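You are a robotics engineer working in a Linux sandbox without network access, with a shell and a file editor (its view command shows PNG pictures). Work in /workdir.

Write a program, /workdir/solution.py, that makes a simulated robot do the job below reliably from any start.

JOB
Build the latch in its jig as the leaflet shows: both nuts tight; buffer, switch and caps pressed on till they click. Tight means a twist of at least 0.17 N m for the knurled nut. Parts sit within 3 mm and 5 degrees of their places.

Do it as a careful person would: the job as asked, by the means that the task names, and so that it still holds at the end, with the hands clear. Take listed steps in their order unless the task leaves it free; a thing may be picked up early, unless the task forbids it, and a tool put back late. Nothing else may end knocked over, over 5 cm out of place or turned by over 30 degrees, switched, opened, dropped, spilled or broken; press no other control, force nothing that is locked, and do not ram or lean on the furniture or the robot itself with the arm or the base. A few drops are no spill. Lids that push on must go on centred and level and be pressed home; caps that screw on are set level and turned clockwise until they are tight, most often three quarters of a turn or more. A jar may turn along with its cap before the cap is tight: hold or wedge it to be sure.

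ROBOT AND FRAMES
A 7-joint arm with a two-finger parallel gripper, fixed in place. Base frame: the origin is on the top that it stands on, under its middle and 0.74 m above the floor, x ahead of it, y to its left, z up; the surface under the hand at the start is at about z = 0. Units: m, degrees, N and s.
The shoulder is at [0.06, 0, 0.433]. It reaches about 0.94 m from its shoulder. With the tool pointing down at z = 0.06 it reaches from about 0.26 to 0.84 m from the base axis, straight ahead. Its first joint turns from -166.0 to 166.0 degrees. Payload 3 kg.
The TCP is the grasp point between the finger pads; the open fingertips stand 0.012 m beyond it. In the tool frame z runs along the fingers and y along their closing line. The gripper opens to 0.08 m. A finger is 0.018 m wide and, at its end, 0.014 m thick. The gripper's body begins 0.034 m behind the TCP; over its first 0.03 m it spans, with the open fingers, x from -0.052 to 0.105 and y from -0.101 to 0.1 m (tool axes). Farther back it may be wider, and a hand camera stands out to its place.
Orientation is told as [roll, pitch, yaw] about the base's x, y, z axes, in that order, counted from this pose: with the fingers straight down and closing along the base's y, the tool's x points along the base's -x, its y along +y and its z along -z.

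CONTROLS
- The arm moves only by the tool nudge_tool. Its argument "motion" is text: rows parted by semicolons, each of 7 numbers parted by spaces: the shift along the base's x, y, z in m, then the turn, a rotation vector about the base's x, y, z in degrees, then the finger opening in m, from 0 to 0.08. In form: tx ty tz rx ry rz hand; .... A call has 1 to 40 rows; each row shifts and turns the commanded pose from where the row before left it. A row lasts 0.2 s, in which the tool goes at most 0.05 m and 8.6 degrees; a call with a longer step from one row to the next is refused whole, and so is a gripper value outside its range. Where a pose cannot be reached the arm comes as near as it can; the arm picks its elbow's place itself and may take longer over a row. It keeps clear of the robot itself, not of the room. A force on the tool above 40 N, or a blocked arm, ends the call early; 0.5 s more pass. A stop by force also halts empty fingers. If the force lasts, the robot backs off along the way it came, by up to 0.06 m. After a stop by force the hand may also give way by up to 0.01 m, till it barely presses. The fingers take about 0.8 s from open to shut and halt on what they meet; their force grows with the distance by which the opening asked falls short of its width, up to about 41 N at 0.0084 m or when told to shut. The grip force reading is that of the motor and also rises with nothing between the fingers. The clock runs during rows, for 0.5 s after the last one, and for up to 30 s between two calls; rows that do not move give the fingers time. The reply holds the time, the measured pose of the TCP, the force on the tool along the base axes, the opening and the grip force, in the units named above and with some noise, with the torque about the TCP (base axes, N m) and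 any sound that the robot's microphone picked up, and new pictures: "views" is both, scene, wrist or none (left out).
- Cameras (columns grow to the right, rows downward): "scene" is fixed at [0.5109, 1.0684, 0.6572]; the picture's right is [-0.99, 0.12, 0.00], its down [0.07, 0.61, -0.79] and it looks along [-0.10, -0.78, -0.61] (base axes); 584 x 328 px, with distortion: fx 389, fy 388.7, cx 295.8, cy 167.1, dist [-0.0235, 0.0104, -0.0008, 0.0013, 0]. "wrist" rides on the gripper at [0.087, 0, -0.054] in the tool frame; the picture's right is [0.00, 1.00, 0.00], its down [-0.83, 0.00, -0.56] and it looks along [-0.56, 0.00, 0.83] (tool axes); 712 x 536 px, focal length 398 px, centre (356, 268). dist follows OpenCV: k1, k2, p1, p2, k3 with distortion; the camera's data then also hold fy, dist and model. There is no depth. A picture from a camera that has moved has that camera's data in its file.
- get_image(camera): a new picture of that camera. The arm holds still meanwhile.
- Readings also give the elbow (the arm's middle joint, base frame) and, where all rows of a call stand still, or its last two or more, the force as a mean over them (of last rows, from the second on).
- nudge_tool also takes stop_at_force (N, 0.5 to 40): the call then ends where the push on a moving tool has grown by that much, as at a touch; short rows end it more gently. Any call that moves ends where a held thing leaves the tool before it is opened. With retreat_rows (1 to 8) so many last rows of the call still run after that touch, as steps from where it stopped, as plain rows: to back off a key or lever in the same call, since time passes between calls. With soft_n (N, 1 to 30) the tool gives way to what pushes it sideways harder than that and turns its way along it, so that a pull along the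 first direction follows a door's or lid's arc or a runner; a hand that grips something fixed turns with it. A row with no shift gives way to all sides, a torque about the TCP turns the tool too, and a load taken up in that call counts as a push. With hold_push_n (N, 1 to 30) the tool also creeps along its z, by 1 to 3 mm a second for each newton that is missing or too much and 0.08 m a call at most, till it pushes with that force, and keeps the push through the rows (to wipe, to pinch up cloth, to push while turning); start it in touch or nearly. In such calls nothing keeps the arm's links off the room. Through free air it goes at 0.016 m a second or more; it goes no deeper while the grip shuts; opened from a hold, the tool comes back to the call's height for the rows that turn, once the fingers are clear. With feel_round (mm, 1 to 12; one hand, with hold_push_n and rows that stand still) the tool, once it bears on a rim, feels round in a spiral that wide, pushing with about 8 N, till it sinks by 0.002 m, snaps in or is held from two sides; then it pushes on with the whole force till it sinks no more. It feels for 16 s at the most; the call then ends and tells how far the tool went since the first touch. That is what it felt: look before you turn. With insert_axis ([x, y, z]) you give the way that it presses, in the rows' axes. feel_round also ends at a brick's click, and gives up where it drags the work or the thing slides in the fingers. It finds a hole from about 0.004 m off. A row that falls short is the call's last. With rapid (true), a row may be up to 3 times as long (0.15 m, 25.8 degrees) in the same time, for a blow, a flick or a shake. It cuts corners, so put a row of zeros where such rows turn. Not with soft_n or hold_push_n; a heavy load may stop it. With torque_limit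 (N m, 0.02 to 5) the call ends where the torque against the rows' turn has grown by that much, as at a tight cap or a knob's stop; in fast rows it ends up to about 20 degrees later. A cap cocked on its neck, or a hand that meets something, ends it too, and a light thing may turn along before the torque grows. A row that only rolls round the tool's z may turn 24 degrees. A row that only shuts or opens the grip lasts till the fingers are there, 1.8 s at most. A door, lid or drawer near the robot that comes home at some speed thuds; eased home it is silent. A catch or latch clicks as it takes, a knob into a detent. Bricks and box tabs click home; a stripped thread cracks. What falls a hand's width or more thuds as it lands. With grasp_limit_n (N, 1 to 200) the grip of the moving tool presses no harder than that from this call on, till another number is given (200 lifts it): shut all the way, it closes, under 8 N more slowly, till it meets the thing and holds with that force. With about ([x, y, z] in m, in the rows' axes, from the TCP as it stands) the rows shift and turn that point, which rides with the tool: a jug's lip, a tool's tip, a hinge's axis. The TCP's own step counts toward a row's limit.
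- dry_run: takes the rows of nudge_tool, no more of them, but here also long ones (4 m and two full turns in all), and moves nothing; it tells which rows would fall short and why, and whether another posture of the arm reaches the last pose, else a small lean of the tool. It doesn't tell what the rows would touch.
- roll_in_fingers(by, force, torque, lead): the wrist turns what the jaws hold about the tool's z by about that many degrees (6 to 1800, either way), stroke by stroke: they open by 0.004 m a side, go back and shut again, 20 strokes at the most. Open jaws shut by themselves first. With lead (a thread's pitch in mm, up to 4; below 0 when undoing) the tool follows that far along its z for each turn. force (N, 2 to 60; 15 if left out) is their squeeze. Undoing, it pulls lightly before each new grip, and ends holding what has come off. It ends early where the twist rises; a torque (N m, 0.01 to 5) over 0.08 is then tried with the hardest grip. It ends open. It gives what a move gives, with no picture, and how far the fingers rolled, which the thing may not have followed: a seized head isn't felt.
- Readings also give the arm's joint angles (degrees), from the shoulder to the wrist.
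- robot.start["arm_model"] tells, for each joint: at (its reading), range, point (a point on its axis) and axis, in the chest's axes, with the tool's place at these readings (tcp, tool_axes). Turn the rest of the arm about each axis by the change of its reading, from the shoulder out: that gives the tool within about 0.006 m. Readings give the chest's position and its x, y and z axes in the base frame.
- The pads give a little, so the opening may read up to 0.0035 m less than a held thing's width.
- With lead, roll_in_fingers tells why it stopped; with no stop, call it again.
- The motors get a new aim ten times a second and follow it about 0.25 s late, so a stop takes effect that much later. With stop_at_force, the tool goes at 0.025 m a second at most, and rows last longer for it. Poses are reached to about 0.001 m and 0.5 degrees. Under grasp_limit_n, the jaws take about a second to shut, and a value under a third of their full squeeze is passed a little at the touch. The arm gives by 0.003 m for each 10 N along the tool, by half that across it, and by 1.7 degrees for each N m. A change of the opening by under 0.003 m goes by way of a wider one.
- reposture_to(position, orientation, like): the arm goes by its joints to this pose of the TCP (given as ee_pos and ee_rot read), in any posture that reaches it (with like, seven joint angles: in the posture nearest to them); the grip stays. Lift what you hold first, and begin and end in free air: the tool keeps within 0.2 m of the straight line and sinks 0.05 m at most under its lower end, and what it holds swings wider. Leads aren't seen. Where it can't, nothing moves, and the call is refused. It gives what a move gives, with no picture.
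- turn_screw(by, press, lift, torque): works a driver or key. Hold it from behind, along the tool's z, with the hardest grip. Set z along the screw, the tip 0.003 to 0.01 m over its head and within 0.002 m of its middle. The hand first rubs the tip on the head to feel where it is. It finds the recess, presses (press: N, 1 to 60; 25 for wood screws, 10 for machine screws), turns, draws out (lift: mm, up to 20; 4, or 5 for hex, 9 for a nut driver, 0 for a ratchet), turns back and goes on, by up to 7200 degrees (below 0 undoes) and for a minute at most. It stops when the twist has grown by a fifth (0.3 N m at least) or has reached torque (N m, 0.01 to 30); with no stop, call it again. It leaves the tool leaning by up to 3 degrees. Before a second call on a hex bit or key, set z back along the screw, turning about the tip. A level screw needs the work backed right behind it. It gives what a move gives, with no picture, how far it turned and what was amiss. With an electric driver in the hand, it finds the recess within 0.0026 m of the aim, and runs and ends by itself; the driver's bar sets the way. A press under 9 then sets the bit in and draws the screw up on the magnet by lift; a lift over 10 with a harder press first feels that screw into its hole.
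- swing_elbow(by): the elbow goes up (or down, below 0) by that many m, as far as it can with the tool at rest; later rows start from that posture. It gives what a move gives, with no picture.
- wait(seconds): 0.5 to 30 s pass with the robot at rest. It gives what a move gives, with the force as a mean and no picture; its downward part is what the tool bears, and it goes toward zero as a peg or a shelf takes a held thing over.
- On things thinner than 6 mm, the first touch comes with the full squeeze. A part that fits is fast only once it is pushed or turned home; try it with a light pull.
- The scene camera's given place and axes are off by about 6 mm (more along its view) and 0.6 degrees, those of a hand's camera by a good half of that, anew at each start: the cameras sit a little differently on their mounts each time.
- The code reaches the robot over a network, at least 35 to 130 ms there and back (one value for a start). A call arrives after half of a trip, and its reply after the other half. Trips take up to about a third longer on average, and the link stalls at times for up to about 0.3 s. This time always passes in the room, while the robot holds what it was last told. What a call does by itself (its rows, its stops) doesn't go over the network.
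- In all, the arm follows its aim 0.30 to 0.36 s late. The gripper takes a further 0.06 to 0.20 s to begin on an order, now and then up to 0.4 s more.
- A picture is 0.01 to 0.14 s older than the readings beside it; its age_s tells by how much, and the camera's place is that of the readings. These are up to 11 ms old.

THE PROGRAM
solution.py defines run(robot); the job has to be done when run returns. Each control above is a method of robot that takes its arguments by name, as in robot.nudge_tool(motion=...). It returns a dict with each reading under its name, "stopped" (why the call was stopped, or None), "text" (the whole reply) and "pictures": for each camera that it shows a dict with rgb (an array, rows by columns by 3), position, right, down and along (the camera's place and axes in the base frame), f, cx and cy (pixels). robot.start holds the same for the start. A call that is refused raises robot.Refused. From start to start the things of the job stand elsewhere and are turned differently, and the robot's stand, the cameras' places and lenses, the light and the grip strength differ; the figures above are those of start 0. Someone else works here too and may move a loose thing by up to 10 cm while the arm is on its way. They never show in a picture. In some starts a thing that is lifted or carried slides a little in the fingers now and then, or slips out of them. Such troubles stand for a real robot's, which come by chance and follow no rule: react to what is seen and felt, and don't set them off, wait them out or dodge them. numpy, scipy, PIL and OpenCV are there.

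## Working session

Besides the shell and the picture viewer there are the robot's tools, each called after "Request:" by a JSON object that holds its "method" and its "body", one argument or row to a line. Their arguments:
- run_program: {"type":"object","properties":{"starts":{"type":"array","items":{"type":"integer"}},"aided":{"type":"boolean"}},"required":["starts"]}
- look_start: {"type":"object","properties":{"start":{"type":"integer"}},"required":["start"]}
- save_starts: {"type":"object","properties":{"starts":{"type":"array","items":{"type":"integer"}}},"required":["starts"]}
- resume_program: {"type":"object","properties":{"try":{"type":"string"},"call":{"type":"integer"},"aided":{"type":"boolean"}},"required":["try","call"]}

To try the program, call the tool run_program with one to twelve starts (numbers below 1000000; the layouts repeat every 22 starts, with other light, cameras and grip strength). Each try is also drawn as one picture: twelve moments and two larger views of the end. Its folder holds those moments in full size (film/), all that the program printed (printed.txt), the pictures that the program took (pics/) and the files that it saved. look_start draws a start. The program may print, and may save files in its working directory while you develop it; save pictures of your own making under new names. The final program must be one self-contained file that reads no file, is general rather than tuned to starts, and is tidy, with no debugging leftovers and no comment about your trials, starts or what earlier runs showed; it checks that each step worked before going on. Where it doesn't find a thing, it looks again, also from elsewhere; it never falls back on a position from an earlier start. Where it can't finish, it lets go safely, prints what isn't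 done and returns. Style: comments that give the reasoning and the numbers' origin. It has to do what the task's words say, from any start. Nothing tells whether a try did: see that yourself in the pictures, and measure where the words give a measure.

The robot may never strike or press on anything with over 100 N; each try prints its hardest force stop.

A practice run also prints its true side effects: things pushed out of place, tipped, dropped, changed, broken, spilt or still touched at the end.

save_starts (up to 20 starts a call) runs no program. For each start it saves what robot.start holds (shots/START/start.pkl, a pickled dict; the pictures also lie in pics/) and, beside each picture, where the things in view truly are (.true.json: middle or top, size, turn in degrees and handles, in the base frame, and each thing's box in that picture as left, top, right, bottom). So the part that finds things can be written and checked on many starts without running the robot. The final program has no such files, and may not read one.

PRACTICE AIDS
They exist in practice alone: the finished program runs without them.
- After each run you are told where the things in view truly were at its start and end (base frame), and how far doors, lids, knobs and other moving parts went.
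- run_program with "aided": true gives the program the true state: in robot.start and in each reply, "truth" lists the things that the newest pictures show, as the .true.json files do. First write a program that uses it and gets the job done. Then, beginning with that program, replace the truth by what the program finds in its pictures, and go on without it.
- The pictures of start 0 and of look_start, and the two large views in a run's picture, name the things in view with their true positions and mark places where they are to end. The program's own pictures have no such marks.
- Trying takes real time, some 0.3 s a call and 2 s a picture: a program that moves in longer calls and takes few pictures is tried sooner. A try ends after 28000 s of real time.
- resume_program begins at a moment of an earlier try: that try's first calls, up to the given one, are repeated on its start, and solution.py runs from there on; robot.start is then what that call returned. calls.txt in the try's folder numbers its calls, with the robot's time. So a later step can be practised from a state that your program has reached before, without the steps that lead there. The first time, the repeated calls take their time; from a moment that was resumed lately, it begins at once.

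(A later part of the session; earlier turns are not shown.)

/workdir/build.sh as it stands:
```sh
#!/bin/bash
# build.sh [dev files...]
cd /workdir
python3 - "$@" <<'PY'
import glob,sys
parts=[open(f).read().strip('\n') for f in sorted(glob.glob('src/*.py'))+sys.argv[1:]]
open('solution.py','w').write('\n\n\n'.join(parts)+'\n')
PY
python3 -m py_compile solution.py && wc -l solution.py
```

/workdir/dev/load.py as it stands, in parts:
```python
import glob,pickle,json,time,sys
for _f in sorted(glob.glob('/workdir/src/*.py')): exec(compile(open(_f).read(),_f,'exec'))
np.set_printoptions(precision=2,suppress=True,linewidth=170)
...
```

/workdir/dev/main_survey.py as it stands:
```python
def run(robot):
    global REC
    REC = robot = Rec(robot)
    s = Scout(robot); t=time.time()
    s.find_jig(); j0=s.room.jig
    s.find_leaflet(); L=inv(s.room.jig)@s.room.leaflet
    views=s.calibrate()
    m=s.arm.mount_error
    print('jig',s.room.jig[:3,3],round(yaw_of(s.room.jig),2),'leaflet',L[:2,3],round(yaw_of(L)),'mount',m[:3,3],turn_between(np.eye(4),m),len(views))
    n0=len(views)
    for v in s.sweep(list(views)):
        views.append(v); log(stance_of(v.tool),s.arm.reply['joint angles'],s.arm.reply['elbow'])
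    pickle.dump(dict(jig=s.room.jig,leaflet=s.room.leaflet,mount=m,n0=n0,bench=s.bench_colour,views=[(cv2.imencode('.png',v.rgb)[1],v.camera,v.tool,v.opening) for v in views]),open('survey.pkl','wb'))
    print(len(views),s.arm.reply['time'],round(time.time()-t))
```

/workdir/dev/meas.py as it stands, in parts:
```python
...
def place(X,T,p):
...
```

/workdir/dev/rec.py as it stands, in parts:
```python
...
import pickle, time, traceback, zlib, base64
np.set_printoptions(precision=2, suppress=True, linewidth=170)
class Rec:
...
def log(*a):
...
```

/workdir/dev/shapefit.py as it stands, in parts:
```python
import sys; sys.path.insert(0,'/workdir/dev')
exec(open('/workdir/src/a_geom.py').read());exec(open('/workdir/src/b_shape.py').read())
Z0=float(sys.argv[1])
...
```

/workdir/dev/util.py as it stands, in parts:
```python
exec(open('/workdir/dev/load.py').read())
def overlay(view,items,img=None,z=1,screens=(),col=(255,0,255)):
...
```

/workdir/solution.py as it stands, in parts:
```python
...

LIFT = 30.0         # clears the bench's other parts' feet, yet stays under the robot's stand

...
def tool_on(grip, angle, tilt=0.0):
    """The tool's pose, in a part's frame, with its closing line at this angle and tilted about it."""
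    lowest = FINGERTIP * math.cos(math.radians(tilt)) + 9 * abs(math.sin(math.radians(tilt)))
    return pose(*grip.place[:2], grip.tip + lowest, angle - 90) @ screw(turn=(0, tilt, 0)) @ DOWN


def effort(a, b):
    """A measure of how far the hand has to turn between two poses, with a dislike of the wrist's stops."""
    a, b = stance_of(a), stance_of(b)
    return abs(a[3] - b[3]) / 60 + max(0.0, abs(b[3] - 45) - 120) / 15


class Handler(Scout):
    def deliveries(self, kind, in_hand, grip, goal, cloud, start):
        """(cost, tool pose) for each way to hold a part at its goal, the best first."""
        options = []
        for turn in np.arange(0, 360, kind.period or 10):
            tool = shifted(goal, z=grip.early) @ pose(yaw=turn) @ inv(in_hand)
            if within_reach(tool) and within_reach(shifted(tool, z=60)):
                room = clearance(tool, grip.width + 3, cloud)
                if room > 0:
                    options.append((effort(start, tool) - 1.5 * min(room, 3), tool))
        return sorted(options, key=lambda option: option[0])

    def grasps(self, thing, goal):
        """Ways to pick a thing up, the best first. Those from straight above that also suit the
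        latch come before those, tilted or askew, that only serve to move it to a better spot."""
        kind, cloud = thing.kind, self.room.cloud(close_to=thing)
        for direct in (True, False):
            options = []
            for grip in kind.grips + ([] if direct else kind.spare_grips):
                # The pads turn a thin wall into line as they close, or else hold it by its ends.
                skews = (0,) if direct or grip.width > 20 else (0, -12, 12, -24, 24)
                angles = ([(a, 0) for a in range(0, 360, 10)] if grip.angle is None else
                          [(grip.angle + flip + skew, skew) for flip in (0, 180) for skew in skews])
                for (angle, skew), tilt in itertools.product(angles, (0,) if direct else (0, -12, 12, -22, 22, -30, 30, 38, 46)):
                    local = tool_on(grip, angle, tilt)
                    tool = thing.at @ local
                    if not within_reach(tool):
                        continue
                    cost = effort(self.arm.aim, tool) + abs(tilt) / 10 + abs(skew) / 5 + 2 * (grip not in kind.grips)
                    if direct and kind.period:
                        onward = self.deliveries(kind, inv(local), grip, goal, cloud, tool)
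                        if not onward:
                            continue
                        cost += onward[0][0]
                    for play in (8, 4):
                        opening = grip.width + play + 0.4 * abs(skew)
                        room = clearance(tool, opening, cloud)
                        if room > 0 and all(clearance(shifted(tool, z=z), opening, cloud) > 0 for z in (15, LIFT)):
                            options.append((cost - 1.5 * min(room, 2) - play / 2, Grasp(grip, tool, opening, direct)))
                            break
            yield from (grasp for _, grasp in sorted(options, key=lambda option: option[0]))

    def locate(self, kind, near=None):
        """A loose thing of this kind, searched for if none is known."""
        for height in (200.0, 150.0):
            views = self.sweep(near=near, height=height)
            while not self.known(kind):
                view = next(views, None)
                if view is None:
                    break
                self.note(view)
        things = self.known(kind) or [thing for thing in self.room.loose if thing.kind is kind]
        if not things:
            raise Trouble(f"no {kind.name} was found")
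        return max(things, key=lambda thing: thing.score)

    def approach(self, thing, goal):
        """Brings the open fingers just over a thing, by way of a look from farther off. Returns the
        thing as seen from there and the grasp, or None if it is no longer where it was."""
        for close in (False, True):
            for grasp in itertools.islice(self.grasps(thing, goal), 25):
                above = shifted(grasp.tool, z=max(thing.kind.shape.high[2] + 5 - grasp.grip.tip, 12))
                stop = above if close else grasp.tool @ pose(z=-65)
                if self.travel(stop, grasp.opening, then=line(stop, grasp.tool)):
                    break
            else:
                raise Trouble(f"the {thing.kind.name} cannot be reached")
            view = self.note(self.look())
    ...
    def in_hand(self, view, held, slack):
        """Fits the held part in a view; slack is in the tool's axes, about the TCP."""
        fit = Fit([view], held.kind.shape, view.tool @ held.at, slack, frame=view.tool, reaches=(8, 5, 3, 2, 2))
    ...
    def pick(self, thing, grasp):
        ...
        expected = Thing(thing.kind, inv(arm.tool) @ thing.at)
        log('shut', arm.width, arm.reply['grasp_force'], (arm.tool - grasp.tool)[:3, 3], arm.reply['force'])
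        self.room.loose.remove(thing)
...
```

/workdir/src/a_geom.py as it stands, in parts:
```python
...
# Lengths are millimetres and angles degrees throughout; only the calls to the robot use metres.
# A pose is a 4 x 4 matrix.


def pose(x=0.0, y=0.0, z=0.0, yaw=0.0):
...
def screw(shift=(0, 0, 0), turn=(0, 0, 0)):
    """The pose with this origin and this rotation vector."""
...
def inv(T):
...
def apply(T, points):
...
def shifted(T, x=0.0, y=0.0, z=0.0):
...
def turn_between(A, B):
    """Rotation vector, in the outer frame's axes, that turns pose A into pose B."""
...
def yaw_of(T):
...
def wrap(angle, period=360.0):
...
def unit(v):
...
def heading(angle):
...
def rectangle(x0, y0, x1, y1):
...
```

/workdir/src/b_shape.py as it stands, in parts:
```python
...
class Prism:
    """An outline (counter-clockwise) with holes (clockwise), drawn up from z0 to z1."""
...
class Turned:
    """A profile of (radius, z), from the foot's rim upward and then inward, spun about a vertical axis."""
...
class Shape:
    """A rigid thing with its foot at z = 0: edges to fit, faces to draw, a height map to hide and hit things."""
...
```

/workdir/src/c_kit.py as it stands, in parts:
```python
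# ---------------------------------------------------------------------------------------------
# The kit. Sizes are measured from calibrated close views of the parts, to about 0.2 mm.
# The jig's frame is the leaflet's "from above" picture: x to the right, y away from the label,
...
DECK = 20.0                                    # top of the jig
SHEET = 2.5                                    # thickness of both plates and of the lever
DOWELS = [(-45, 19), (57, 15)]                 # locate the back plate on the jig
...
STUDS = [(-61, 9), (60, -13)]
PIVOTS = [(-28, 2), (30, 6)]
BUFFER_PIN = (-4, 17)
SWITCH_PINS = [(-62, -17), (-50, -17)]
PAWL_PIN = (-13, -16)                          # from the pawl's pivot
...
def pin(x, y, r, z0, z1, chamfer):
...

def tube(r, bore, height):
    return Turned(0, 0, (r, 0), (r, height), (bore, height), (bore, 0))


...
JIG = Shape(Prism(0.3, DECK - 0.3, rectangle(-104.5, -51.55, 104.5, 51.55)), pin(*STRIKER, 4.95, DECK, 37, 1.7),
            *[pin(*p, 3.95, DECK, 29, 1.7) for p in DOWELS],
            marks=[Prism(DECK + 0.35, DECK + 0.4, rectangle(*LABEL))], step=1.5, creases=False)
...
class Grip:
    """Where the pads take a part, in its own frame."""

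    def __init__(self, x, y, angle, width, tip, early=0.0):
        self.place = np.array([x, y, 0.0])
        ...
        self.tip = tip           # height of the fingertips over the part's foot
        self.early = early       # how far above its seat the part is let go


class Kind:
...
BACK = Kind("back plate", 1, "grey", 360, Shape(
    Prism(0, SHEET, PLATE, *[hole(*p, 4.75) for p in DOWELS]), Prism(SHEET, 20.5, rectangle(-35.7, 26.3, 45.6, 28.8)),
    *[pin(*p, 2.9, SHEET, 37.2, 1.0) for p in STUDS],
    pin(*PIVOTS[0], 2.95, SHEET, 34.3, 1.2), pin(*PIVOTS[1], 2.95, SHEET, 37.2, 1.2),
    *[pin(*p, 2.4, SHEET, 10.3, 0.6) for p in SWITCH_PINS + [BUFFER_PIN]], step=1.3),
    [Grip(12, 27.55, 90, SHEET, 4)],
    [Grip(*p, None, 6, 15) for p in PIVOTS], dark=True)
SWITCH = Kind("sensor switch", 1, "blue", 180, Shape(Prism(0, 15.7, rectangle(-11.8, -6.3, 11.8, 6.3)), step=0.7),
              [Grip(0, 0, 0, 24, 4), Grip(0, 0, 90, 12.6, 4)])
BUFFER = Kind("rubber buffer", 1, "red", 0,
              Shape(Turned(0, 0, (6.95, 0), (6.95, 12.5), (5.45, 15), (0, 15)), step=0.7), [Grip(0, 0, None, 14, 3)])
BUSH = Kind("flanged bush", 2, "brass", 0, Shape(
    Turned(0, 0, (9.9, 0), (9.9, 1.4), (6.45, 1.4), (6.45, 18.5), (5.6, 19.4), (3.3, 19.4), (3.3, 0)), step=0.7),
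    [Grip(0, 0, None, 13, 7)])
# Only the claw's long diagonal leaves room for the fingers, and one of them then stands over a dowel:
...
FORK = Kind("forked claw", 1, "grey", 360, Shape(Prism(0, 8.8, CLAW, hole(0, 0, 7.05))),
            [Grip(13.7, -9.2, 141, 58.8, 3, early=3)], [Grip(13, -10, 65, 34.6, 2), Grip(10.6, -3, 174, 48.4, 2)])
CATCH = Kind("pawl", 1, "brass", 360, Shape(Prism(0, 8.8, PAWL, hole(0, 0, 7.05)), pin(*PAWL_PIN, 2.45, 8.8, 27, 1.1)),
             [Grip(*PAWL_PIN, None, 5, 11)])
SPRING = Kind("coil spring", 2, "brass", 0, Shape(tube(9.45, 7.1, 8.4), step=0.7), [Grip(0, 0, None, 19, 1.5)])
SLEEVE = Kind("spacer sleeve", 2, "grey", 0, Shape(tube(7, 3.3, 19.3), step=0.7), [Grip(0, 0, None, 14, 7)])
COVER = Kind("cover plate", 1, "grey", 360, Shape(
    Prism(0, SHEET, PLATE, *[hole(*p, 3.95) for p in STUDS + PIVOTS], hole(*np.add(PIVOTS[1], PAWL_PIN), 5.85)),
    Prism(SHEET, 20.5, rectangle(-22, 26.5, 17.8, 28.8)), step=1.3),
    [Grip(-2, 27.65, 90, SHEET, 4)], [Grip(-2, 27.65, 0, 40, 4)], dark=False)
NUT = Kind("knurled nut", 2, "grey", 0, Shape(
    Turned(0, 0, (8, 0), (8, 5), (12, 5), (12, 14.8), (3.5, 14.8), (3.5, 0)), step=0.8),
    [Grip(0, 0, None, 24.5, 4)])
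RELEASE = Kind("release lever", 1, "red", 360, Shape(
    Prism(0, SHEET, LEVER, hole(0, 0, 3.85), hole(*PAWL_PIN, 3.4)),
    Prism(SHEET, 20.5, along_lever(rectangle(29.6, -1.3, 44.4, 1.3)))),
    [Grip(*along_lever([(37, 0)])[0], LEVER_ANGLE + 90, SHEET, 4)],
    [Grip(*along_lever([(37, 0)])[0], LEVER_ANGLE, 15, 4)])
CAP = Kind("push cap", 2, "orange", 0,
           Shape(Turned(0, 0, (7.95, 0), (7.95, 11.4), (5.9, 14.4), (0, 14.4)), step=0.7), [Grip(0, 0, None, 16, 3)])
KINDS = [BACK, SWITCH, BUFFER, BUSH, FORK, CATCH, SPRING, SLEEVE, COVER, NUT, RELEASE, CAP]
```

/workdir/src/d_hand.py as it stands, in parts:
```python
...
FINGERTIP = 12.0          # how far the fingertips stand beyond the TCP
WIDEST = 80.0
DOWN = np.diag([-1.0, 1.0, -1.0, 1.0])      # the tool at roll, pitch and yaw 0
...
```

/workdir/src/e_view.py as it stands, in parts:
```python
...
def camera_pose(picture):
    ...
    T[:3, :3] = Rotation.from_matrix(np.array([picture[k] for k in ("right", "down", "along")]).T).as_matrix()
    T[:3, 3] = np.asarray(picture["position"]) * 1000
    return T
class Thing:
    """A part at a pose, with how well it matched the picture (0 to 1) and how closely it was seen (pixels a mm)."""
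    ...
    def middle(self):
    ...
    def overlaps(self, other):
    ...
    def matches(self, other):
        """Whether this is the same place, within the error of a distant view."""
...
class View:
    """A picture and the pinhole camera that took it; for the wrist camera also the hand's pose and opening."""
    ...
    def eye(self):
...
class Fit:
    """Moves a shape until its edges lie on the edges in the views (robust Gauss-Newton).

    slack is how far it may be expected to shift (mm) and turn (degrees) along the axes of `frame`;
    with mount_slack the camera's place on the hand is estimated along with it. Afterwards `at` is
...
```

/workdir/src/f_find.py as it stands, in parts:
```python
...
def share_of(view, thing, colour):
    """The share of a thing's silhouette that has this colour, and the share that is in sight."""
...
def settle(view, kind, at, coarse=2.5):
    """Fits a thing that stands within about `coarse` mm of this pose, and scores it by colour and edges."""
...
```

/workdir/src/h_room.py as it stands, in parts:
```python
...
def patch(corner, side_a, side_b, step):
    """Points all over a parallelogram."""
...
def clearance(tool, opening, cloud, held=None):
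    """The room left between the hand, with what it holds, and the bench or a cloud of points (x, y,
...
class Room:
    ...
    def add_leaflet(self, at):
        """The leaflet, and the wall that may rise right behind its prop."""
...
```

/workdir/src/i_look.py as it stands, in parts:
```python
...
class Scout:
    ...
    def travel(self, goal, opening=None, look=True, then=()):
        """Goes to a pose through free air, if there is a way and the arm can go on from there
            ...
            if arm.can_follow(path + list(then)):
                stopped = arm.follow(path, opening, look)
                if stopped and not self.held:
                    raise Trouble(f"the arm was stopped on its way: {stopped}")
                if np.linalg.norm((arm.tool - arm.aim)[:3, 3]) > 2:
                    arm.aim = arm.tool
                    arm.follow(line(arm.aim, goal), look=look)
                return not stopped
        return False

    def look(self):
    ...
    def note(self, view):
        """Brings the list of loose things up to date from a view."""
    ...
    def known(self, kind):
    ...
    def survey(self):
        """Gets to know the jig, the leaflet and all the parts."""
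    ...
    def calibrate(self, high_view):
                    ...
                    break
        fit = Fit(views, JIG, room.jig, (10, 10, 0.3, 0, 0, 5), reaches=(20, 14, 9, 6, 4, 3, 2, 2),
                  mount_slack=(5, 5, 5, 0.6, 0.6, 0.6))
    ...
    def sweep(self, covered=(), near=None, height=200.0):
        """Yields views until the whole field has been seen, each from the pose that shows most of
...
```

View /workdir/pics/m3.png

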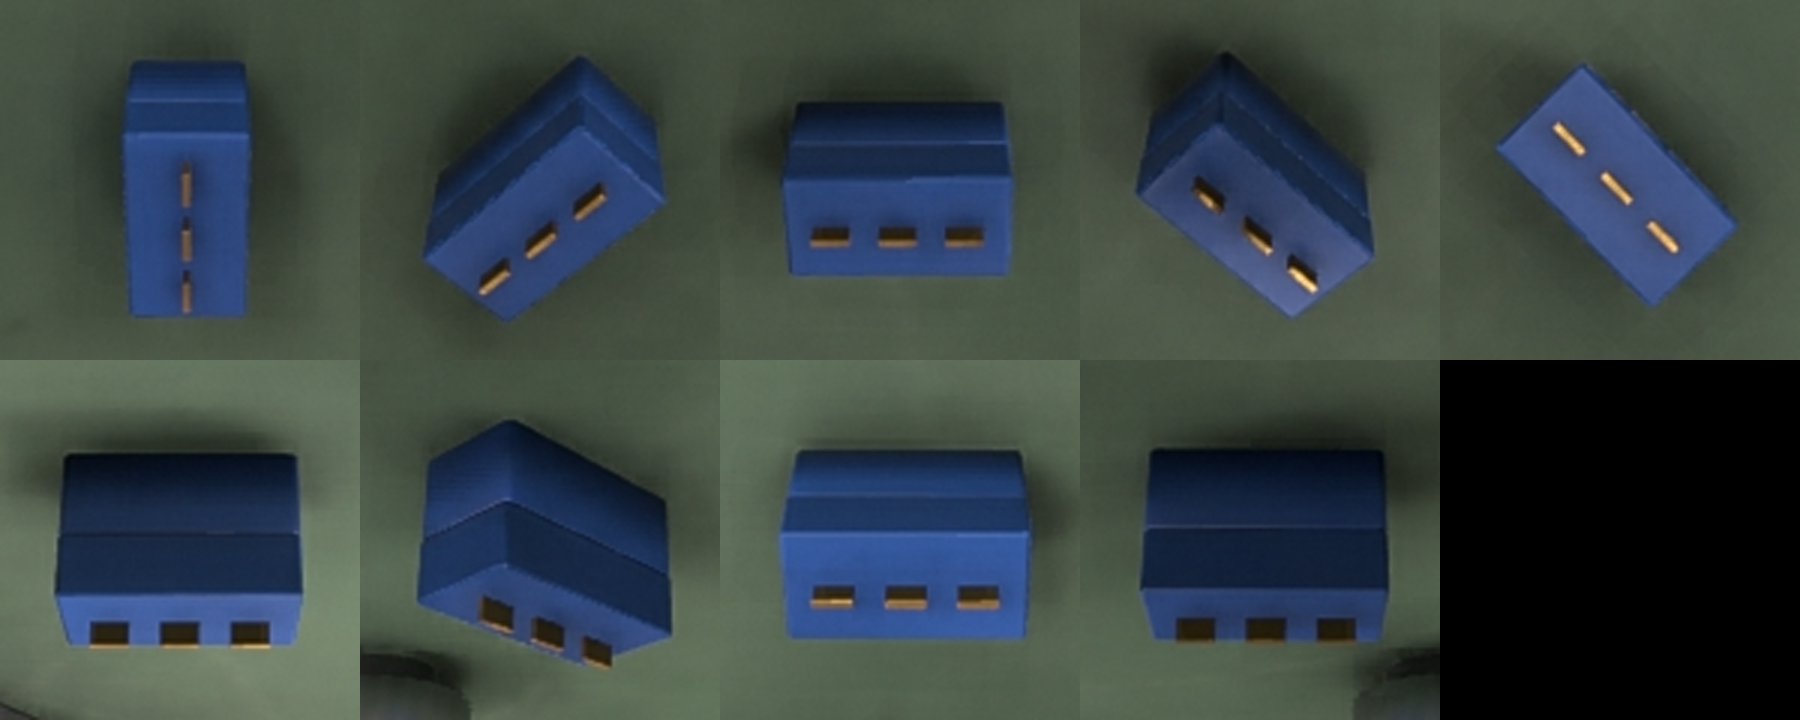

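```bash
cd /workdir; python3 - <<'E'
import re
def sub(f,a,b,n=1):
    s=open(f).read(); assert s.count(a)>=1,(f,a); open(f,'w').write(s.replace(a,b) if n==0 else s.replace(a,b,n))
k='src/c_kit.py'
sub(k,"The kit. Sizes are measured from calibrated close views of the parts, to about 0.2 mm.","The kit. Sizes are measured from calibrated close views of the parts and by touch, to about 0.2 mm.")
sub(k,"SHEET = 2.5 ","SHEET = 3.0 ")
sub(k,'''def tube(r, bore, height):
    return Turned(0, 0, (r, 0), (r, height), (bore, height), (bore, 0))''','''def tube(r, bore, height):
    """Its edges are rounded, so its outlines lie a little inside the true ends."""
    return Turned(0, 0, (r, 0.2), (r, height - 0.3), (bore, height - 0.3), (bore, 0.2))''')
sub(k,"Prism(SHEET, 20.5, rectangle(-35.7","Prism(SHEET, 20.8, rectangle(-35.7")
sub(k,"*[pin(*p, 2.4, SHEET, 10.3, 0.6)","*[pin(*p, 2.4, SHEET, 10.8, 0.6)")
sub(k,"[Grip(12, 27.55, 90, SHEET, 4)]","[Grip(12, 27.55, 90, SHEET, 5)]")
sub(k,"Prism(0, 15.7,","Prism(0.1, 15.9,")
sub(k,'''BUFFER = Kind("rubber buffer", 1, "red", 0,
              Shape(Turned(0, 0, (6.95, 0), (6.95, 12.5), (5.45, 15), (0, 15)), step=0.7), [Grip(0, 0, None, 14, 3)])''',
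'''# At the buffer's place a finger only just fits between the plate's wall and the left pivot, 1 mm off centre.
BUFFER = Kind("rubber buffer", 1, "red", 0,
              Shape(Turned(0, 0, (6.95, 0.3), (6.95, 12.6), (5.45, 15.1), (0, 15.1)), step=0.7),
              [Grip(0, 0, None, 14, 6, aside=side) for side in (1, -1)])''')
sub(k,"def __init__(self, x, y, angle, width, tip, early=0.0):","def __init__(self, x, y, angle, width, tip, early=0.0, aside=0.0):")
sub(k,"        self.early = early       # how far above its seat the part is let go\n","        self.early = early       # how far above its seat the part is let go\n        self.aside = aside       # how far from the pads' middle it is held\n")
sub(k,"(6.45, 18.5), (5.6, 19.4), (3.3, 19.4), (3.3, 0)), step=0.7),\n    [Grip(0, 0, None, 13, 7)])","(6.45, 18.6), (5.6, 19.5), (3.3, 19.5), (3.3, 0)), step=0.7),\n    [Grip(0, 0, None, 13, 7)])")
sub(k,"[Grip(*PAWL_PIN, None, 5, 11)]","[Grip(*PAWL_PIN, None, 5, 14)]")
sub(k,"tube(9.45, 7.1, 8.4)","tube(9.45, 7.1, 8.8)")
sub(k,"tube(7, 3.3, 19.3)","tube(7, 3.3, 19.8)")
sub(k,"Prism(SHEET, 20.5, rectangle(-22,","Prism(SHEET, 20, rectangle(-22,")
sub(k,"[Grip(-2, 27.65, 90, SHEET, 4)], [Grip(-2, 27.65, 0, 40, 4)]","[Grip(-2, 27.65, 90, SHEET, 5)], [Grip(-2, 27.65, 0, 40, 5)]")
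sub(k,'''NUT = Kind("knurled nut", 2, "grey", 0, Shape(
    Turned(0, 0, (8, 0), (8, 5), (12, 5), (12, 14.8), (3.5, 14.8), (3.5, 0)), step=0.8),
    [Grip(0, 0, None, 24.5, 4)])''','''# A nut is held by its upper half, so that the turning fingers pass over the left pivot.
NUT = Kind("knurled nut", 2, "grey", 0, Shape(
    Turned(0, 0, (8, 0), (8, 5), (12, 5), (12, 14.9), (3.5, 14.9), (3.5, 0)), step=0.8),
    [Grip(0, 0, None, 24, 9)])''')
sub(k,"LEVER_ANGLE + 90, SHEET, 4)]","LEVER_ANGLE + 90, SHEET, 5)]")
sub(k,"LEVER_ANGLE, 15, 4)]","LEVER_ANGLE, 15, 5)]")
sub(k,"(7.95, 0), (7.95, 11.4), (5.9, 14.4), (0, 14.4)","(7.95, 0.3), (7.95, 11.5), (5.9, 14.5), (0, 14.5)")
sub('src/a_geom.py',"# A pose is a 4 x 4 matrix.\n","# A pose is a 4 x 4 matrix. Heights count from the bench, which touch puts 0.4 mm over the base's origin.\nORIGIN = np.array([0.0, 0.0, 0.4])\n")
sub('src/e_view.py','np.asarray(picture["position"]) * 1000','np.asarray(picture["position"]) * 1000 - ORIGIN')
sub('src/i_look.py',"(10, 10, 0.3, 0, 0, 5)","(10, 10, 0, 0, 0, 5)")
E
cat > src/g_arm.py <<'E'
# ---------------------------------------------------------------------------------------------
# The arm
# ---------------------------------------------------------------------------------------------

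SHOULDER = np.array([60.0, 0.0, 433.0])


class Trouble(Exception):
    """A step did not go as planned."""


def stance_of(tool):
    """A tool pose as the arm has it: reach and bearing from the shoulder, height, spin of the last
    joint, and the tilt about the radial and the tangential axis. A straight line between two
    stances goes round the base and never winds the last joint past its stops."""
    x, y = tool[:2, 3] - SHOULDER[:2]
    bearing = math.degrees(math.atan2(y, x))
    upright = pose(yaw=-bearing) @ tool @ DOWN
    spin = wrap(yaw_of(upright) - 45) + 45
    return np.array([math.hypot(x, y), bearing, tool[2, 3], spin, *turn_between(pose(yaw=spin), upright)[:2]])


def tool_at(stance):
    reach, bearing, height, spin, *tilt = stance
    x, y, _ = SHOULDER + reach * heading(bearing)
    return pose(x, y, height, bearing) @ screw(turn=(*tilt, 0)) @ pose(yaw=spin) @ DOWN


def within_reach(tool):
    """Whether the arm gets there with its elbow up. The wrist's centre lies 207 mm behind the TCP
    and 88 mm towards the base; the last joint turns from -209 to 119 degrees; and near the base
    the sixth joint's stop makes the fingers point inward."""
    reach, bearing, _, spin, _, inward = stance_of(tool)
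    across = unit(np.cross(tool[:3, 2], heading(bearing + 90)))
    wrist = tool[:3, 3] - 207 * tool[:3, 2] - 88 * across
    return 235 < np.linalg.norm(wrist - SHOULDER) < 714 and -106 < spin < 196 and inward > (260 - reach) / 5


def line(start, end, step=36.0, turn=7.5):
    """Poses from start (left out) to end, at most a row's length apart."""
    a, b = stance_of(start), stance_of(end)
    d = np.abs(b - a)
    length = np.linalg.norm([d[0], math.radians(d[1]) * max(a[0], b[0]), d[2]])
    angle = math.hypot(b[1] + b[3] - a[1] - a[3], math.hypot(d[4], d[5]) + math.radians(d[1]) * np.abs([a[4:], b[4:]]).max())
    n = max(1, math.ceil(max(length / step, angle / turn)))
    return [tool_at(a + (b - a) * (i + 1) / n) for i in range(n)]


class Arm:
    """Moves the robot in absolute poses. Each call's rows lead on from the pose just measured, so
    whatever the arm fell short of its last aim (up to a millimetre) is made up for."""

    def __init__(self, robot):
        self.robot, self.reply = robot, robot.start
        self.opening = WIDEST
        self.clicked = False        # set when the microphone hears something snap home
        # The camera's place on the hand as the robot gives it, and what has to be added to that.
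        self.given_mount = inv(self.tool) @ camera_pose(robot.start["pictures"]["wrist"])
        self.mount_error = np.eye(4)

    @property
    def tool(self):
        T = np.eye(4)
        T[:3, :3] = Rotation.from_euler("xyz", self.reply["ee_rot"], degrees=True).as_matrix()
        return pose(*np.array(self.reply["ee_pos"]) * 1000 - ORIGIN) @ T @ DOWN

    @property
    def width(self):
        return self.reply["grip_width"] * 1000

    def motion(self, start, path):
        rows = []
        for before, after in zip([start] + path, path):
            numbers = [*(after - before)[:3, 3] / 1000, *turn_between(before, after), self.opening / 1000]
            rows.append(" ".join(f"{n:.6f}" for n in numbers))
        return "; ".join(rows)

    def call(self, control, **arguments):
        self.reply = getattr(self.robot, control)(**arguments)
        heard = " ".join(row for row in self.reply["text"].splitlines() if row.startswith("heard"))
        self.clicked |= "snap" in heard or "click" in heard
        log('heard', heard) if heard else None
        return self.reply["stopped"]

    def follow(self, path, opening=None, look=False, **options):
        """Runs through these poses. Returns why the arm stopped early, or None."""
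        self.opening = self.opening if opening is None else float(np.clip(opening, 0, WIDEST))
        # Two still rows let the arm, which lags by a third of a second, come to rest for the picture.
        path, start = list(path) + [path[-1]] * (2 if look else 0), self.tool
        for i in range(0, len(path), 40):
            part, views = path[i:i + 40], "wrist" if look and i + 40 >= len(path) else "none"
            stopped = self.call("nudge_tool", motion=self.motion(start, part), views=views, **options)
            if stopped:
                return stopped
            start = part[-1]
        return None

    def set_fingers(self, opening, **options):
        return self.follow([self.tool], opening, **options)

    def rise(self, by, step=10.0, look=False):
        return self.follow(line(self.tool, shifted(self.tool, z=by), step), look=look)

    def lower(self, goal, step, force):
        """Lines up over a pose and goes straight down to it, unless it meets this force first. The
        stop comes a third of a second late, so each millimetre of step adds about 5 N to the touch."""
        over = shifted(goal, z=self.tool[2, 3] - goal[2, 3] - min(step, 1.0))
        return self.follow(line(self.tool, over, step, 2) + line(over, goal, step), stop_at_force=force)

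    def can_follow(self, path):
        path = path[::-math.ceil(len(path) / 40)][::-1]
        try:
            return "fall short" not in self.robot.dry_run(motion=self.motion(self.tool, path))["text"]
        except self.robot.Refused:
            return False

    def view(self):
        picture = (self.reply.get("pictures") or {}).get("wrist")
        if picture is None:
            picture = self.robot.get_image(camera="wrist")["pictures"]["wrist"]
        given = camera_pose(picture)
        return View(picture, given @ self.mount_error, given @ inv(self.given_mount), self.width)
E
python3 - <<'E'
def sub(f,a,b,n=1):
    s=open(f).read(); assert s.count(a)>=1,(f,a); open(f,'w').write(s.replace(a,b) if n==0 else s.replace(a,b,n))
f='/workdir/src/i_look.py'
sub(f,'''                stopped = arm.follow(path, opening, look)
                if stopped and not self.held:
                    raise Trouble(f"the arm was stopped on its way: {stopped}")
                if np.linalg.norm((arm.tool - arm.aim)[:3, 3]) > 2:
                    arm.aim = arm.tool
                    arm.follow(line(arm.aim, goal), look=look)
                return not stopped
''','''                stopped = arm.follow(path + [goal] * (0 if look else 2), opening, look)
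                if not stopped and np.linalg.norm((arm.tool - goal)[:3, 3]) > 2.5:
                    stopped = arm.follow(line(arm.tool, goal) + [goal], look=look)
                if stopped:
                    raise Trouble(f"the arm was stopped on its way: {stopped}")
                return True
''')
sub(f,'arm.aim','arm.tool',0)
E
cat > src/j_handle.py <<'E'
# ---------------------------------------------------------------------------------------------
# Picking up and putting down
# ---------------------------------------------------------------------------------------------

LIFT = 30.0         # clears the bench's other parts' feet, yet stays under the robot's stand
TOUCH = 4.0         # newtons: well above the force reading's noise of about 0.5 N


class Grasp:
    def __init__(self, grip, tool, opening, direct):
        self.grip, self.tool, self.opening = grip, tool, opening
        self.direct = direct        # whether the part can go into the latch held like this


def tool_on(grip, angle, tilt=0.0):
    """The tool's pose, in a part's frame, with its closing line at this angle and tilted about it."""
    lowest = FINGERTIP * math.cos(math.radians(tilt)) + 9 * abs(math.sin(math.radians(tilt)))
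    return pose(*grip.place[:2], grip.tip + lowest, angle - 90) @ pose(grip.aside) @ screw(turn=(0, tilt, 0)) @ DOWN


def effort(a, b):
    """A measure of how far the hand has to turn between two poses, with a dislike of the wrist's stops."""
    a, b = stance_of(a), stance_of(b)
    return abs(a[3] - b[3]) / 60 + max(0.0, abs(b[3] - 45) - 120) / 15


class Handler(Scout):
    grasp = None        # how the held part was taken

    def deliveries(self, kind, in_hand, grip, goal, cloud, start):
        """(cost, tool pose) for each way to hold a part at its goal, the best first."""
        options = []
        square = 0 if kind.period else yaw_of(DOWN @ in_hand)       # counts a round part's turns from the latch's axes
        for turn in np.arange(0, 360, kind.period or 10):
            tool = shifted(goal, z=grip.early) @ pose(yaw=turn + square) @ inv(in_hand)
            if within_reach(tool) and within_reach(shifted(tool, z=60)):
                room = clearance(tool, grip.width + 3, cloud)
                if room > -0.5:
                    options.append((effort(start, tool) - 1.5 * min(room, 3), tool))
        return sorted(options, key=lambda option: option[0])

    def grasps(self, thing, goal, kinds=(True, False)):
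        """Ways to pick a thing up, the best first. Those from straight above that also suit the
        latch come before those, tilted or askew, that only serve to move it to a better spot."""
        kind, cloud = thing.kind, self.room.cloud(close_to=thing)
        for direct in kinds:
            options = []
            for grip in kind.grips + ([] if direct else kind.spare_grips):
                # The pads turn a thin wall into line as they close, or else hold it by its ends.
                skews = (0,) if direct or grip.width > 20 else (0, -12, 12, -24, 24)
                angles = ([(a, 0) for a in range(0, 360, 10)] if grip.angle is None else
                          [(grip.angle + flip + skew, skew) for flip in (0, 180) for skew in skews])
                onward = None
                for (angle, skew), tilt in itertools.product(angles, (0,) if direct else (0, -12, 12, -22, 22, -30, 30, 38, 46)):
                    local = tool_on(grip, angle, tilt)
                    tool = thing.at @ local
                    if not within_reach(tool):
                        continue
                    cost = effort(self.arm.tool, tool) + abs(tilt) / 10 + abs(skew) / 5 + 2 * (grip not in kind.grips)
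                    if direct:
                        if kind.period or onward is None:
                            onward = self.deliveries(kind, inv(local), grip, goal, cloud, tool)
                        if not onward:
                            continue
                        cost += onward[0][0]
                    for play in (8, 4):
                        opening = grip.width + play + 0.4 * abs(skew)
                        room = clearance(tool, opening, cloud)
                        if room > 0 and all(clearance(shifted(tool, z=z), opening, cloud) > 0 for z in (15, LIFT)):
                            options.append((cost - 1.5 * min(room, 2) - play / 2, Grasp(grip, tool, opening, direct)))
                            break
            yield from (grasp for _, grasp in sorted(options, key=lambda option: option[0]))

    def locate(self, kind, near=None):
        """A loose thing of this kind, searched for if none is known."""
        for height in (200.0, 150.0):
            views = self.sweep(near=near, height=height)
            while not self.known(kind):
                view = next(views, None)
                if view is None:
                    break
                self.note(view)
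        things = self.known(kind) or [thing for thing in self.room.loose if thing.kind is kind]
        if not things:
            raise Trouble(f"no {kind.name} was found")
        return max(things, key=lambda thing: thing.score)

    def approach(self, thing, goal):
        """Brings the open fingers just over a thing, by way of a look from farther off. Returns the
        thing as seen from there and the grasp, or None if it is no longer where it was."""
        for close in (False, True):
            for grasp in itertools.islice(self.grasps(thing, goal), 25):
                above = shifted(grasp.tool, z=max(thing.kind.shape.high[2] + 8 - grasp.grip.tip, 12))
                stop = above if close else grasp.tool @ pose(z=-65)
                if self.travel(stop, grasp.opening, then=line(stop, grasp.tool)):
                    break
            else:
                raise Trouble(f"the {thing.kind.name} cannot be reached")
            view = self.note(self.look())
            again = [other for other in self.room.loose if other.kind is thing.kind and other.overlaps(thing)]
            log('approach', thing.kind.name, close, grasp.direct, stance_of(grasp.tool), [(o.middle - thing.middle, round(o.score, 2), round(o.detail, 1)) for o in again], self.arm.reply['joint angles'])
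            if not again or again[0] is thing and not close:
                self.room.loose = [other for other in self.room.loose if other is not thing]
                return None
            before, thing = thing, again[0]
        fresh = settle(view, thing.kind, thing.at, 1.5)
        thing.at = fresh.at
        if not fresh.matches(before):
            return None
        if not thing.kind.period:
            thing.at = pose(*thing.at[:3, 3], yaw_of(before.at))
        elif abs(wrap(yaw_of(inv(before.at) @ thing.at))) > 90:
            thing.at = thing.at @ pose(yaw=180)
        grasp.tool = thing.at @ inv(before.at) @ grasp.tool
        return thing, grasp

    def in_hand(self, view, held, slack, screens=()):
        """Fits the held part in a view; slack is in the tool's axes, about the TCP."""
        fit = Fit([view], held.kind.shape, view.tool @ held.at, slack, frame=view.tool, reaches=(8, 5, 3, 2, 2), screens=screens)
        return Thing(held.kind, inv(view.tool) @ fit.at, fit.support)

    def pick(self, thing, grasp):
        arm = self.arm
        stopped = arm.lower(grasp.tool, 3, TOUCH)
        log('down', stopped, (arm.tool - grasp.tool)[:3, 3], arm.reply['force'])
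        if stopped:
            arm.rise(LIFT)
            return
        arm.set_fingers(0)
        expected = Thing(thing.kind, inv(arm.tool) @ thing.at)
        log('shut', round(arm.width, 1), grasp.grip.width, arm.reply['grasp_force'], (arm.tool - grasp.tool)[:3, 3], arm.reply['force'], 'expected', expected.middle)
        self.room.loose.remove(thing)
        if arm.width < 0.6 * grasp.grip.width:
            arm.set_fingers(grasp.opening)
            arm.rise(LIFT)
            return
        self.held, self.grasp = expected, grasp
        stopped = arm.rise(LIFT, look=True)
        if stopped:
            raise Trouble(stopped)
        view = self.look()
        self.held = self.in_hand(view, expected, (1.5, 1, 0.05, 0.3, 1, 3 if thing.kind.period else 0))
        free = self.in_hand(view, self.held, (3, 3, 3, 3, 3, 3 if thing.kind.period else 0))
        log('lifted', round(arm.width, 1), 'shift', self.held.middle - expected.middle, turn_between(expected.at, self.held.at), round(self.held.score, 2), 'free', free.middle - expected.middle, turn_between(expected.at, free.at), round(free.score, 2))

    def fetch(self, kind, goal):
        """Ends with a part of this kind in the fingers, held so that it can go to its goal."""
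        near = None
        for _ in range(12):
            thing = self.locate(kind, near)
            near = thing.middle
            reached = self.approach(thing, goal)
            if reached:
                self.pick(*reached)
            if self.held and self.grasp.direct:
                return
            if self.held:
                self.set_aside(goal)
        raise Trouble(f"the {kind.name} could not be picked up")

    def free_spots(self, kind):
        """Places on the bench with room all round for a part and the fingers, the handiest first."""
        room = self.room
        taken = room.cloud()
        taken = taken[taken[:, 2] < 150, :2]
        spots = apply(room.jig, patch((-350, -250, 0), (700, 0, 0), (0, 330, 0), 20))
        reach = np.linalg.norm(spots[:, :2] - SHOULDER[:2], axis=1)
        gap = np.array([np.linalg.norm(taken - spot[:2], axis=1).min() for spot in spots]) - kind.shape.radius
        cost = np.linalg.norm(spots - self.arm.tool[:3, 3], axis=1) + 2 * np.abs(reach - 480) - 8 * np.minimum(gap, 50)
        return [spots[i] for i in np.argsort(cost) if gap[i] > 12 and 320 < reach[i] < 680]

    def set_aside(self, goal=None):
        """Stands the held part on a free spot of the bench; given its goal, so that it can be taken
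        there from straight above."""
        arm, held, cloud = self.arm, self.held, self.room.cloud()
        kind, now = held.kind, yaw_of(arm.tool @ held.at)
        for spot, turn in itertools.product(self.free_spots(kind)[:40:2], (0, 30, -30, 60, -60, 90, -90, 135, -135, 180)):
            thing = Thing(kind, pose(*spot, now + turn) @ pose(*-kind.shape.middle[:2]), detail=2.0)
            tool = thing.at @ inv(held.at)
            if (within_reach(tool) and clearance(tool, self.grasp.opening, cloud) > -0.5
                    and (goal is None or next(self.grasps(thing, goal, [True]), None))
                    and self.travel(shifted(tool, z=12), look=False, then=[tool])):
                break
        else:
            raise Trouble(f"there is no room to put the {kind.name} down")
        arm.lower(shifted(tool, z=-8), 1, TOUCH)
        log('aside', kind.name, stance_of(tool), (arm.tool - tool)[:3, 3], arm.reply['force'])
        self.let_go(self.grasp.opening, kind.shape.high[2] + 15)
        self.room.loose.append(thing)

    def let_go(self, opening, rise):
        self.arm.set_fingers(opening)
        self.held = None
        self.arm.rise(4, 2)
        self.arm.rise(rise, look=True)
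E
cat > src/k_build.py <<'E'
# ---------------------------------------------------------------------------------------------
# Building the latch
# ---------------------------------------------------------------------------------------------

class Step:
    def __init__(self, kind, place, level, pin_top, action=None):
        self.kind, self.place, self.action = kind, place, action
        self.level = level                  # of the part's foot, over the jig's deck
        self.entry = pin_top - level        # how far above its seat it meets what it goes onto


# The leaflet's steps. The levels add up the parts below: plate 3, flange 1.5, claw 9, sleeve 20, cover 3, lever 3.
STEPS = [Step(BACK, (0, 0), 0, 9),
         Step(SWITCH, np.mean(SWITCH_PINS, 0), 3, 11, "press"), Step(BUFFER, BUFFER_PIN, 3, 11, "press"),
         Step(BUSH, PIVOTS[0], 3, 34.3), Step(BUSH, PIVOTS[1], 3, 37.3),
         Step(FORK, PIVOTS[0], 4.5, 22.5), Step(CATCH, PIVOTS[1], 4.5, 22.5),
         *[Step(SPRING, p, 13.5, 22.5) for p in PIVOTS], *[Step(SLEEVE, p, 3, 37.3) for p in STUDS],
         Step(COVER, (0, 0), 23, 37.3), *[Step(NUT, p, 26, 37.3, "screw") for p in STUDS],
         Step(RELEASE, PIVOTS[1], 26, 37.3),
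         Step(CAP, PIVOTS[0], 26, 34.3, "press"), Step(CAP, PIVOTS[1], 29, 37.3, "press")]


class Builder(Handler):
    def screens(self, but=None):
        things = [(thing.kind.shape, thing.at) for thing in self.room.fitted if thing is not but]
        return things + [(JIG, self.room.jig)] + ([(self.held.kind.shape, self.arm.tool @ self.held.at)] if self.held else [])

    def goal_of(self, step):
        fitted = self.room.fitted
        plate = fitted[0].at if fitted else shifted(self.room.jig, z=DECK)
        goal = plate @ pose(*step.place, step.level)
        if step.kind is RELEASE:
            pawl = next(thing for thing in fitted if thing.kind is CATCH)
            goal = pose(*goal[:3, 3], yaw_of(pawl.at))
        return goal

    def track_plate(self, view):
        """The back plate has 0.8 mm of play on its dowels and shifts as parts are pushed on."""
        if self.room.fitted:
            plate = self.room.fitted[0]
            fit = Fit([view], BACK.shape, plate.at, (0.5, 0.5, 0, 0, 0, 0.5), reaches=(4, 3, 2, 2), screens=self.screens(plate))
            e = inv(shifted(self.room.jig, z=DECK)) @ fit.at; log('  plate', e[:2, 3], round(yaw_of(e), 2), round(fit.support, 2), fit.count)
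            if fit.support > 0.5 and fit.count > 60:
                move = fit.at @ inv(plate.at)
                for thing in self.room.fitted:
                    thing.at = move @ thing.at

    def height_over(self, goal):
        return (self.arm.tool @ self.held.at - goal)[2, 3]

    def feel(self, force):
        stopped = self.arm.follow([self.arm.tool] * 3, hold_push_n=force, feel_round=3)
        log('feel', stopped, txt(self.arm))

    def seat(self, step):
        """Lowers the held part onto its pins."""
        arm, grip, goal = self.arm, self.grasp.grip, self.goal_of(step)
        highest = max([JIG.high[2]] + [apply(thing.at, thing.kind.shape.high)[2] for thing in self.room.fitted])
        clear = highest + 9 - goal[2, 3] - grip.early
        for _, tool in self.deliveries(step.kind, self.held.at, grip, goal, self.room.cloud(), arm.tool)[:8]:
            if self.travel(shifted(tool, z=clear), then=[tool]):
                break
        else:
            raise Trouble(f"the {step.kind.name} cannot be brought to its place")
        view, held = self.look(), self.held
        again = self.in_hand(view, held, (1.5, 1, 0.05, 0.3, 1, 3 if held.kind.period else 0))
        free = self.in_hand(view, held, (3, 3, 3, 3, 3, 3 if held.kind.period else 0))
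        log('over', stance_of(tool), 'room', round(clearance(tool, grip.width, self.room.cloud()), 1), 'shift', again.middle - held.middle, turn_between(held.at, again.at), round(again.score, 2), 'free', free.middle - held.middle, turn_between(held.at, free.at), round(free.score, 2), arm.reply['joint angles'])
        self.track_plate(view)
        tool = self.goal_of(step) @ inv(goal) @ tool
        goal = self.goal_of(step)
        stopped = arm.lower(shifted(tool, z=step.entry - grip.early + 3), 3, TOUCH)
        log('entry', stopped, 'err', (arm.tool - tool)[:3, 3], turn_between(tool, arm.tool), arm.reply['force'])
        arm.clicked = False
        stopped = arm.lower(shifted(tool, z=0 if grip.early else -3), 1, TOUCH)
        log('seat', bool(stopped), 'err', (arm.tool - tool)[:3, 3], turn_between(tool, arm.tool), arm.reply['force'], 'height', round(self.height_over(goal), 1))
        checkpoint(self, 'seat ' + step.kind.name)
        if step.action != "screw" and self.height_over(goal) > grip.early + (4 if step.action else 1.5):
            self.feel(15 if step.action else 8)
            log('felt', 'err (tool axes)', (inv(tool) @ arm.tool)[:3, 3], 'height', round(self.height_over(goal), 1))
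            if self.height_over(goal) > grip.early + 4:
                arm.rise(clear - self.height_over(goal) + grip.early)
                raise Trouble(f"the {step.kind.name} did not go on")
        return goal, clear

    def press(self, goal):
        arm = self.arm
        for force in (8, 12, 16, 22, 28):
            if arm.clicked:
                break
            arm.follow([arm.tool] * 6, hold_push_n=force)
            log('press', force, round(self.height_over(goal), 1), arm.reply['force'], arm.clicked)
        arm.rise(max(0.3 * arm.reply["force"][2] - 0.5, 0))
        log('eased', round(self.height_over(goal), 1), arm.reply['force'])

    def screw_on(self, goal):
        arm = self.arm
        for _ in range(4):
            arm.call("roll_in_fingers", by=1800, force=15, torque=0.26, lead=1.0)
            log('roll', round(self.height_over(goal), 1), txt(arm), arm.reply['wrist_torque'], arm.reply['time'], stance_of(arm.tool))
            if arm.reply["stopped"]:
                break

    def fit(self, step):
        self.fetch(step.kind, self.goal_of(step))
        goal, clear = self.seat(step)
        if step.action == "press":
            self.press(goal)
        if step.action == "screw":
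            self.screw_on(goal)
        at = self.arm.tool @ self.held.at
        thing = Thing(step.kind, pose(*at[:2, 3], goal[2, 3], yaw_of(at)))
        self.let_go(max(self.arm.width + 4, 0), clear + 15)
        view = self.look()
        fit = Fit([view], step.kind.shape, thing.at, (1, 1, 0, 0, 0, 3 if step.kind.period else 0), reaches=(4, 3, 2, 2), screens=self.screens())
        e = inv(goal) @ fit.at; log('placed', step.kind.name, e[:2, 3], round(yaw_of(e), 2), 'support', round(fit.support, 2), fit.count, 'colour', np.array(share_of(view, Thing(step.kind, fit.at), view.colours[step.kind.colour])), 'hand said', (inv(goal) @ thing.at)[:2, 3], self.arm.reply['time'])
        thing.at = fit.at
        self.room.fitted.append(thing)
        checkpoint(self, step.kind.name)
E
cat > dev/main_mech.py <<'E'
def txt(arm): return [l for l in arm.reply['text'].split('\n') if not l.startswith(('ee_','force','wrist','grip','grasp','joint','elbow','chest','time'))]
def state_of(s):
    T=lambda t:(KINDS.index(t.kind),t.at,t.score,t.detail)
    g=s.grasp
    return dict(jig=s.room.jig,leaflet=s.room.leaflet,loose=[T(t) for t in s.room.loose],fitted=[T(t) for t in s.room.fitted],held=s.held and T(s.held),
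        gm=s.arm.given_mount,me=s.arm.mount_error,opening=s.arm.opening,bench=s.bench_colour,grasp=g and (dict(vars(g.grip)),g.tool,g.opening,g.direct))
def checkpoint(s,tag):
    with open('states.pkl','ab') as f: pickle.dump((REC.n,tag,state_of(s)),f)
    log('checkpoint',tag)
def restore(cls,robot,d):
    robot.start=dict(robot.start); robot.start['pictures']=robot._r.get_image(camera='wrist')['pictures'] if not (robot.start.get('pictures') or {}).get('wrist') else robot.start['pictures']
    s=cls(robot);T=lambda t:Thing(KINDS[t[0]],*t[1:])
    s.room.jig=d['jig'];s.room.add_leaflet(d['leaflet']);s.room.loose=[T(t) for t in d['loose']];s.room.fitted=[T(t) for t in d['fitted']];s.held=d['held'] and T(d['held'])
    s.arm.given_mount=d['gm'];s.arm.mount_error=d['me'];s.arm.opening=d['opening'];s.bench_colour=d['bench']
    if d.get('grasp'):
        g=Grip(0,0,0,0,0);vars(g).update(d['grasp'][0]);s.grasp=Grasp(g,*d['grasp'][1:])
    return s
STATE=None
def run(robot):
    global REC
    REC = robot = Rec(robot)
    if STATE: s=restore(Builder,robot,STATE)
    else:
        s=Builder(robot); s.survey(); m=s.arm.mount_error
        log('jig',s.room.jig[:3,3],yaw_of(s.room.jig),m[:3,3],turn_between(np.eye(4),m))
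        log([(t.kind.name,t.middle[:2].round().tolist(),round(float(t.score),2)) for t in s.room.loose])
        checkpoint(s,'survey')
    for step in STEPS[len(s.room.fitted):]: s.fit(step)
E
python3 - <<'E'
s=open('/workdir/dev/rec.py').read()
s=s.replace("np.set_printoptions(precision=2, suppress=True, linewidth=170)","np.set_printoptions(precision=2, suppress=True, linewidth=170, legacy='1.25')")
open('/workdir/dev/rec.py','w').write(s)
s=open('/workdir/dev/load.py').read()
s=s.replace("for _f in sorted","def log(*a): pass\ndef checkpoint(*a): pass\nfor _f in sorted")
open('/workdir/dev/load.py','w').write(s)
E
./build.sh dev/rec.py dev/main_mech.py
```

```text
1508 solution.py
```

Request:
{"method": "run_program", "body": {
  "starts": [0]
}}

```text
start 0: the program crashed; ended at 119 s after 65 calls; force stops 0; side effects: latch stop is still touched; picture: runs/015_start0/film.png
truly, at the start (base frame, m): back plate middle [0.457, 0.548, 0.019], turned -99.0 degrees; forked claw middle [0.63, 0.275, 0.005], turned 109.0 degrees; pawl middle [0.362, 0.32, 0.014], turned 72.0 degrees; flanged bush middle [0.711, 0.427, 0.01], turned 153.0 degrees; coil spring middle [0.399, 0.403, 0.004], turned 165.0 degrees; spacer sleeve middle [0.346, 0.387, 0.01], turned 52.0 degrees; flanged bush middle [0.495, 0.191, 0.01], turned -69.0 degrees; coil spring middle [0.255, 0.319, 0.004], turned 179.0 degrees; spacer sleeve middle [0.654, 0.429, 0.01], turned 69.0 degrees; cover plate middle [0.259, 0.149, 0.01], turned -121.0 degrees; release lever middle [0.263, -0.15, 0.011], turned 120.0 degrees; rubber buffer middle [0.607, 0.53, 0.008], turned 52.0 degrees; sensor switch middle [0.405, 0.137, 0.008], turned -166.0 degrees; knurled nut middle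 [0.442, 0.086, 0.008], turned -173.0 degrees; push cap middle [0.559, 0.445, 0.007], turned -55.0 degrees; knurled nut middle [0.388, 0.001, 0.008], turned -128.0 degrees
truly, at the end (base frame, m): back plate middle [0.481, 0.297, 0.039], turned -135.0 degrees; pawl middle [0.362, 0.32, 0.014], turned 72.0 degrees; coil spring middle [0.399, 0.403, 0.004], turned 165.0 degrees; spacer sleeve middle [0.346, 0.387, 0.01], turned 52.0 degrees; coil spring middle [0.255, 0.319, 0.004], turned 179.0 degrees; cover plate middle [0.259, 0.149, 0.01], turned -121.0 degrees; release lever middle [0.263, -0.15, 0.011], turned 120.0 degrees; rubber buffer middle [0.608, 0.531, 0.038], turned 53.0 degrees; sensor switch middle [0.508, 0.348, 0.031], turned -135.0 degrees; push cap middle [0.559, 0.445, 0.007], turned -55.0 degrees; push cap middle [0.333, 0.474, 0.007], turned -152.0 degrees
Traceback (most recent call last):
  File "solution.py", line 1508, in run
    for step in STEPS[len(s.room.fitted):]: s.fit(step)
                                            ~~~~~^^^^^^
  File "solution.py", line 1436, in fit
    self.fetch(step.kind, self.goal_of(step))
    ~~~~~~~~~~^^^^^^^^^^^^^^^^^^^^^^^^^^^^^^^
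  File "solution.py", line 1292, in fetch
    self.set_aside(goal)
    ~~~~~~~~~~~~~~^^^^^^
  File "solution.py", line 1319, in set_aside
    raise Trouble(f"there is no room to put the {kind.name} down")
<run_path>.Trouble: there is no room to put the rubber buffer down
```

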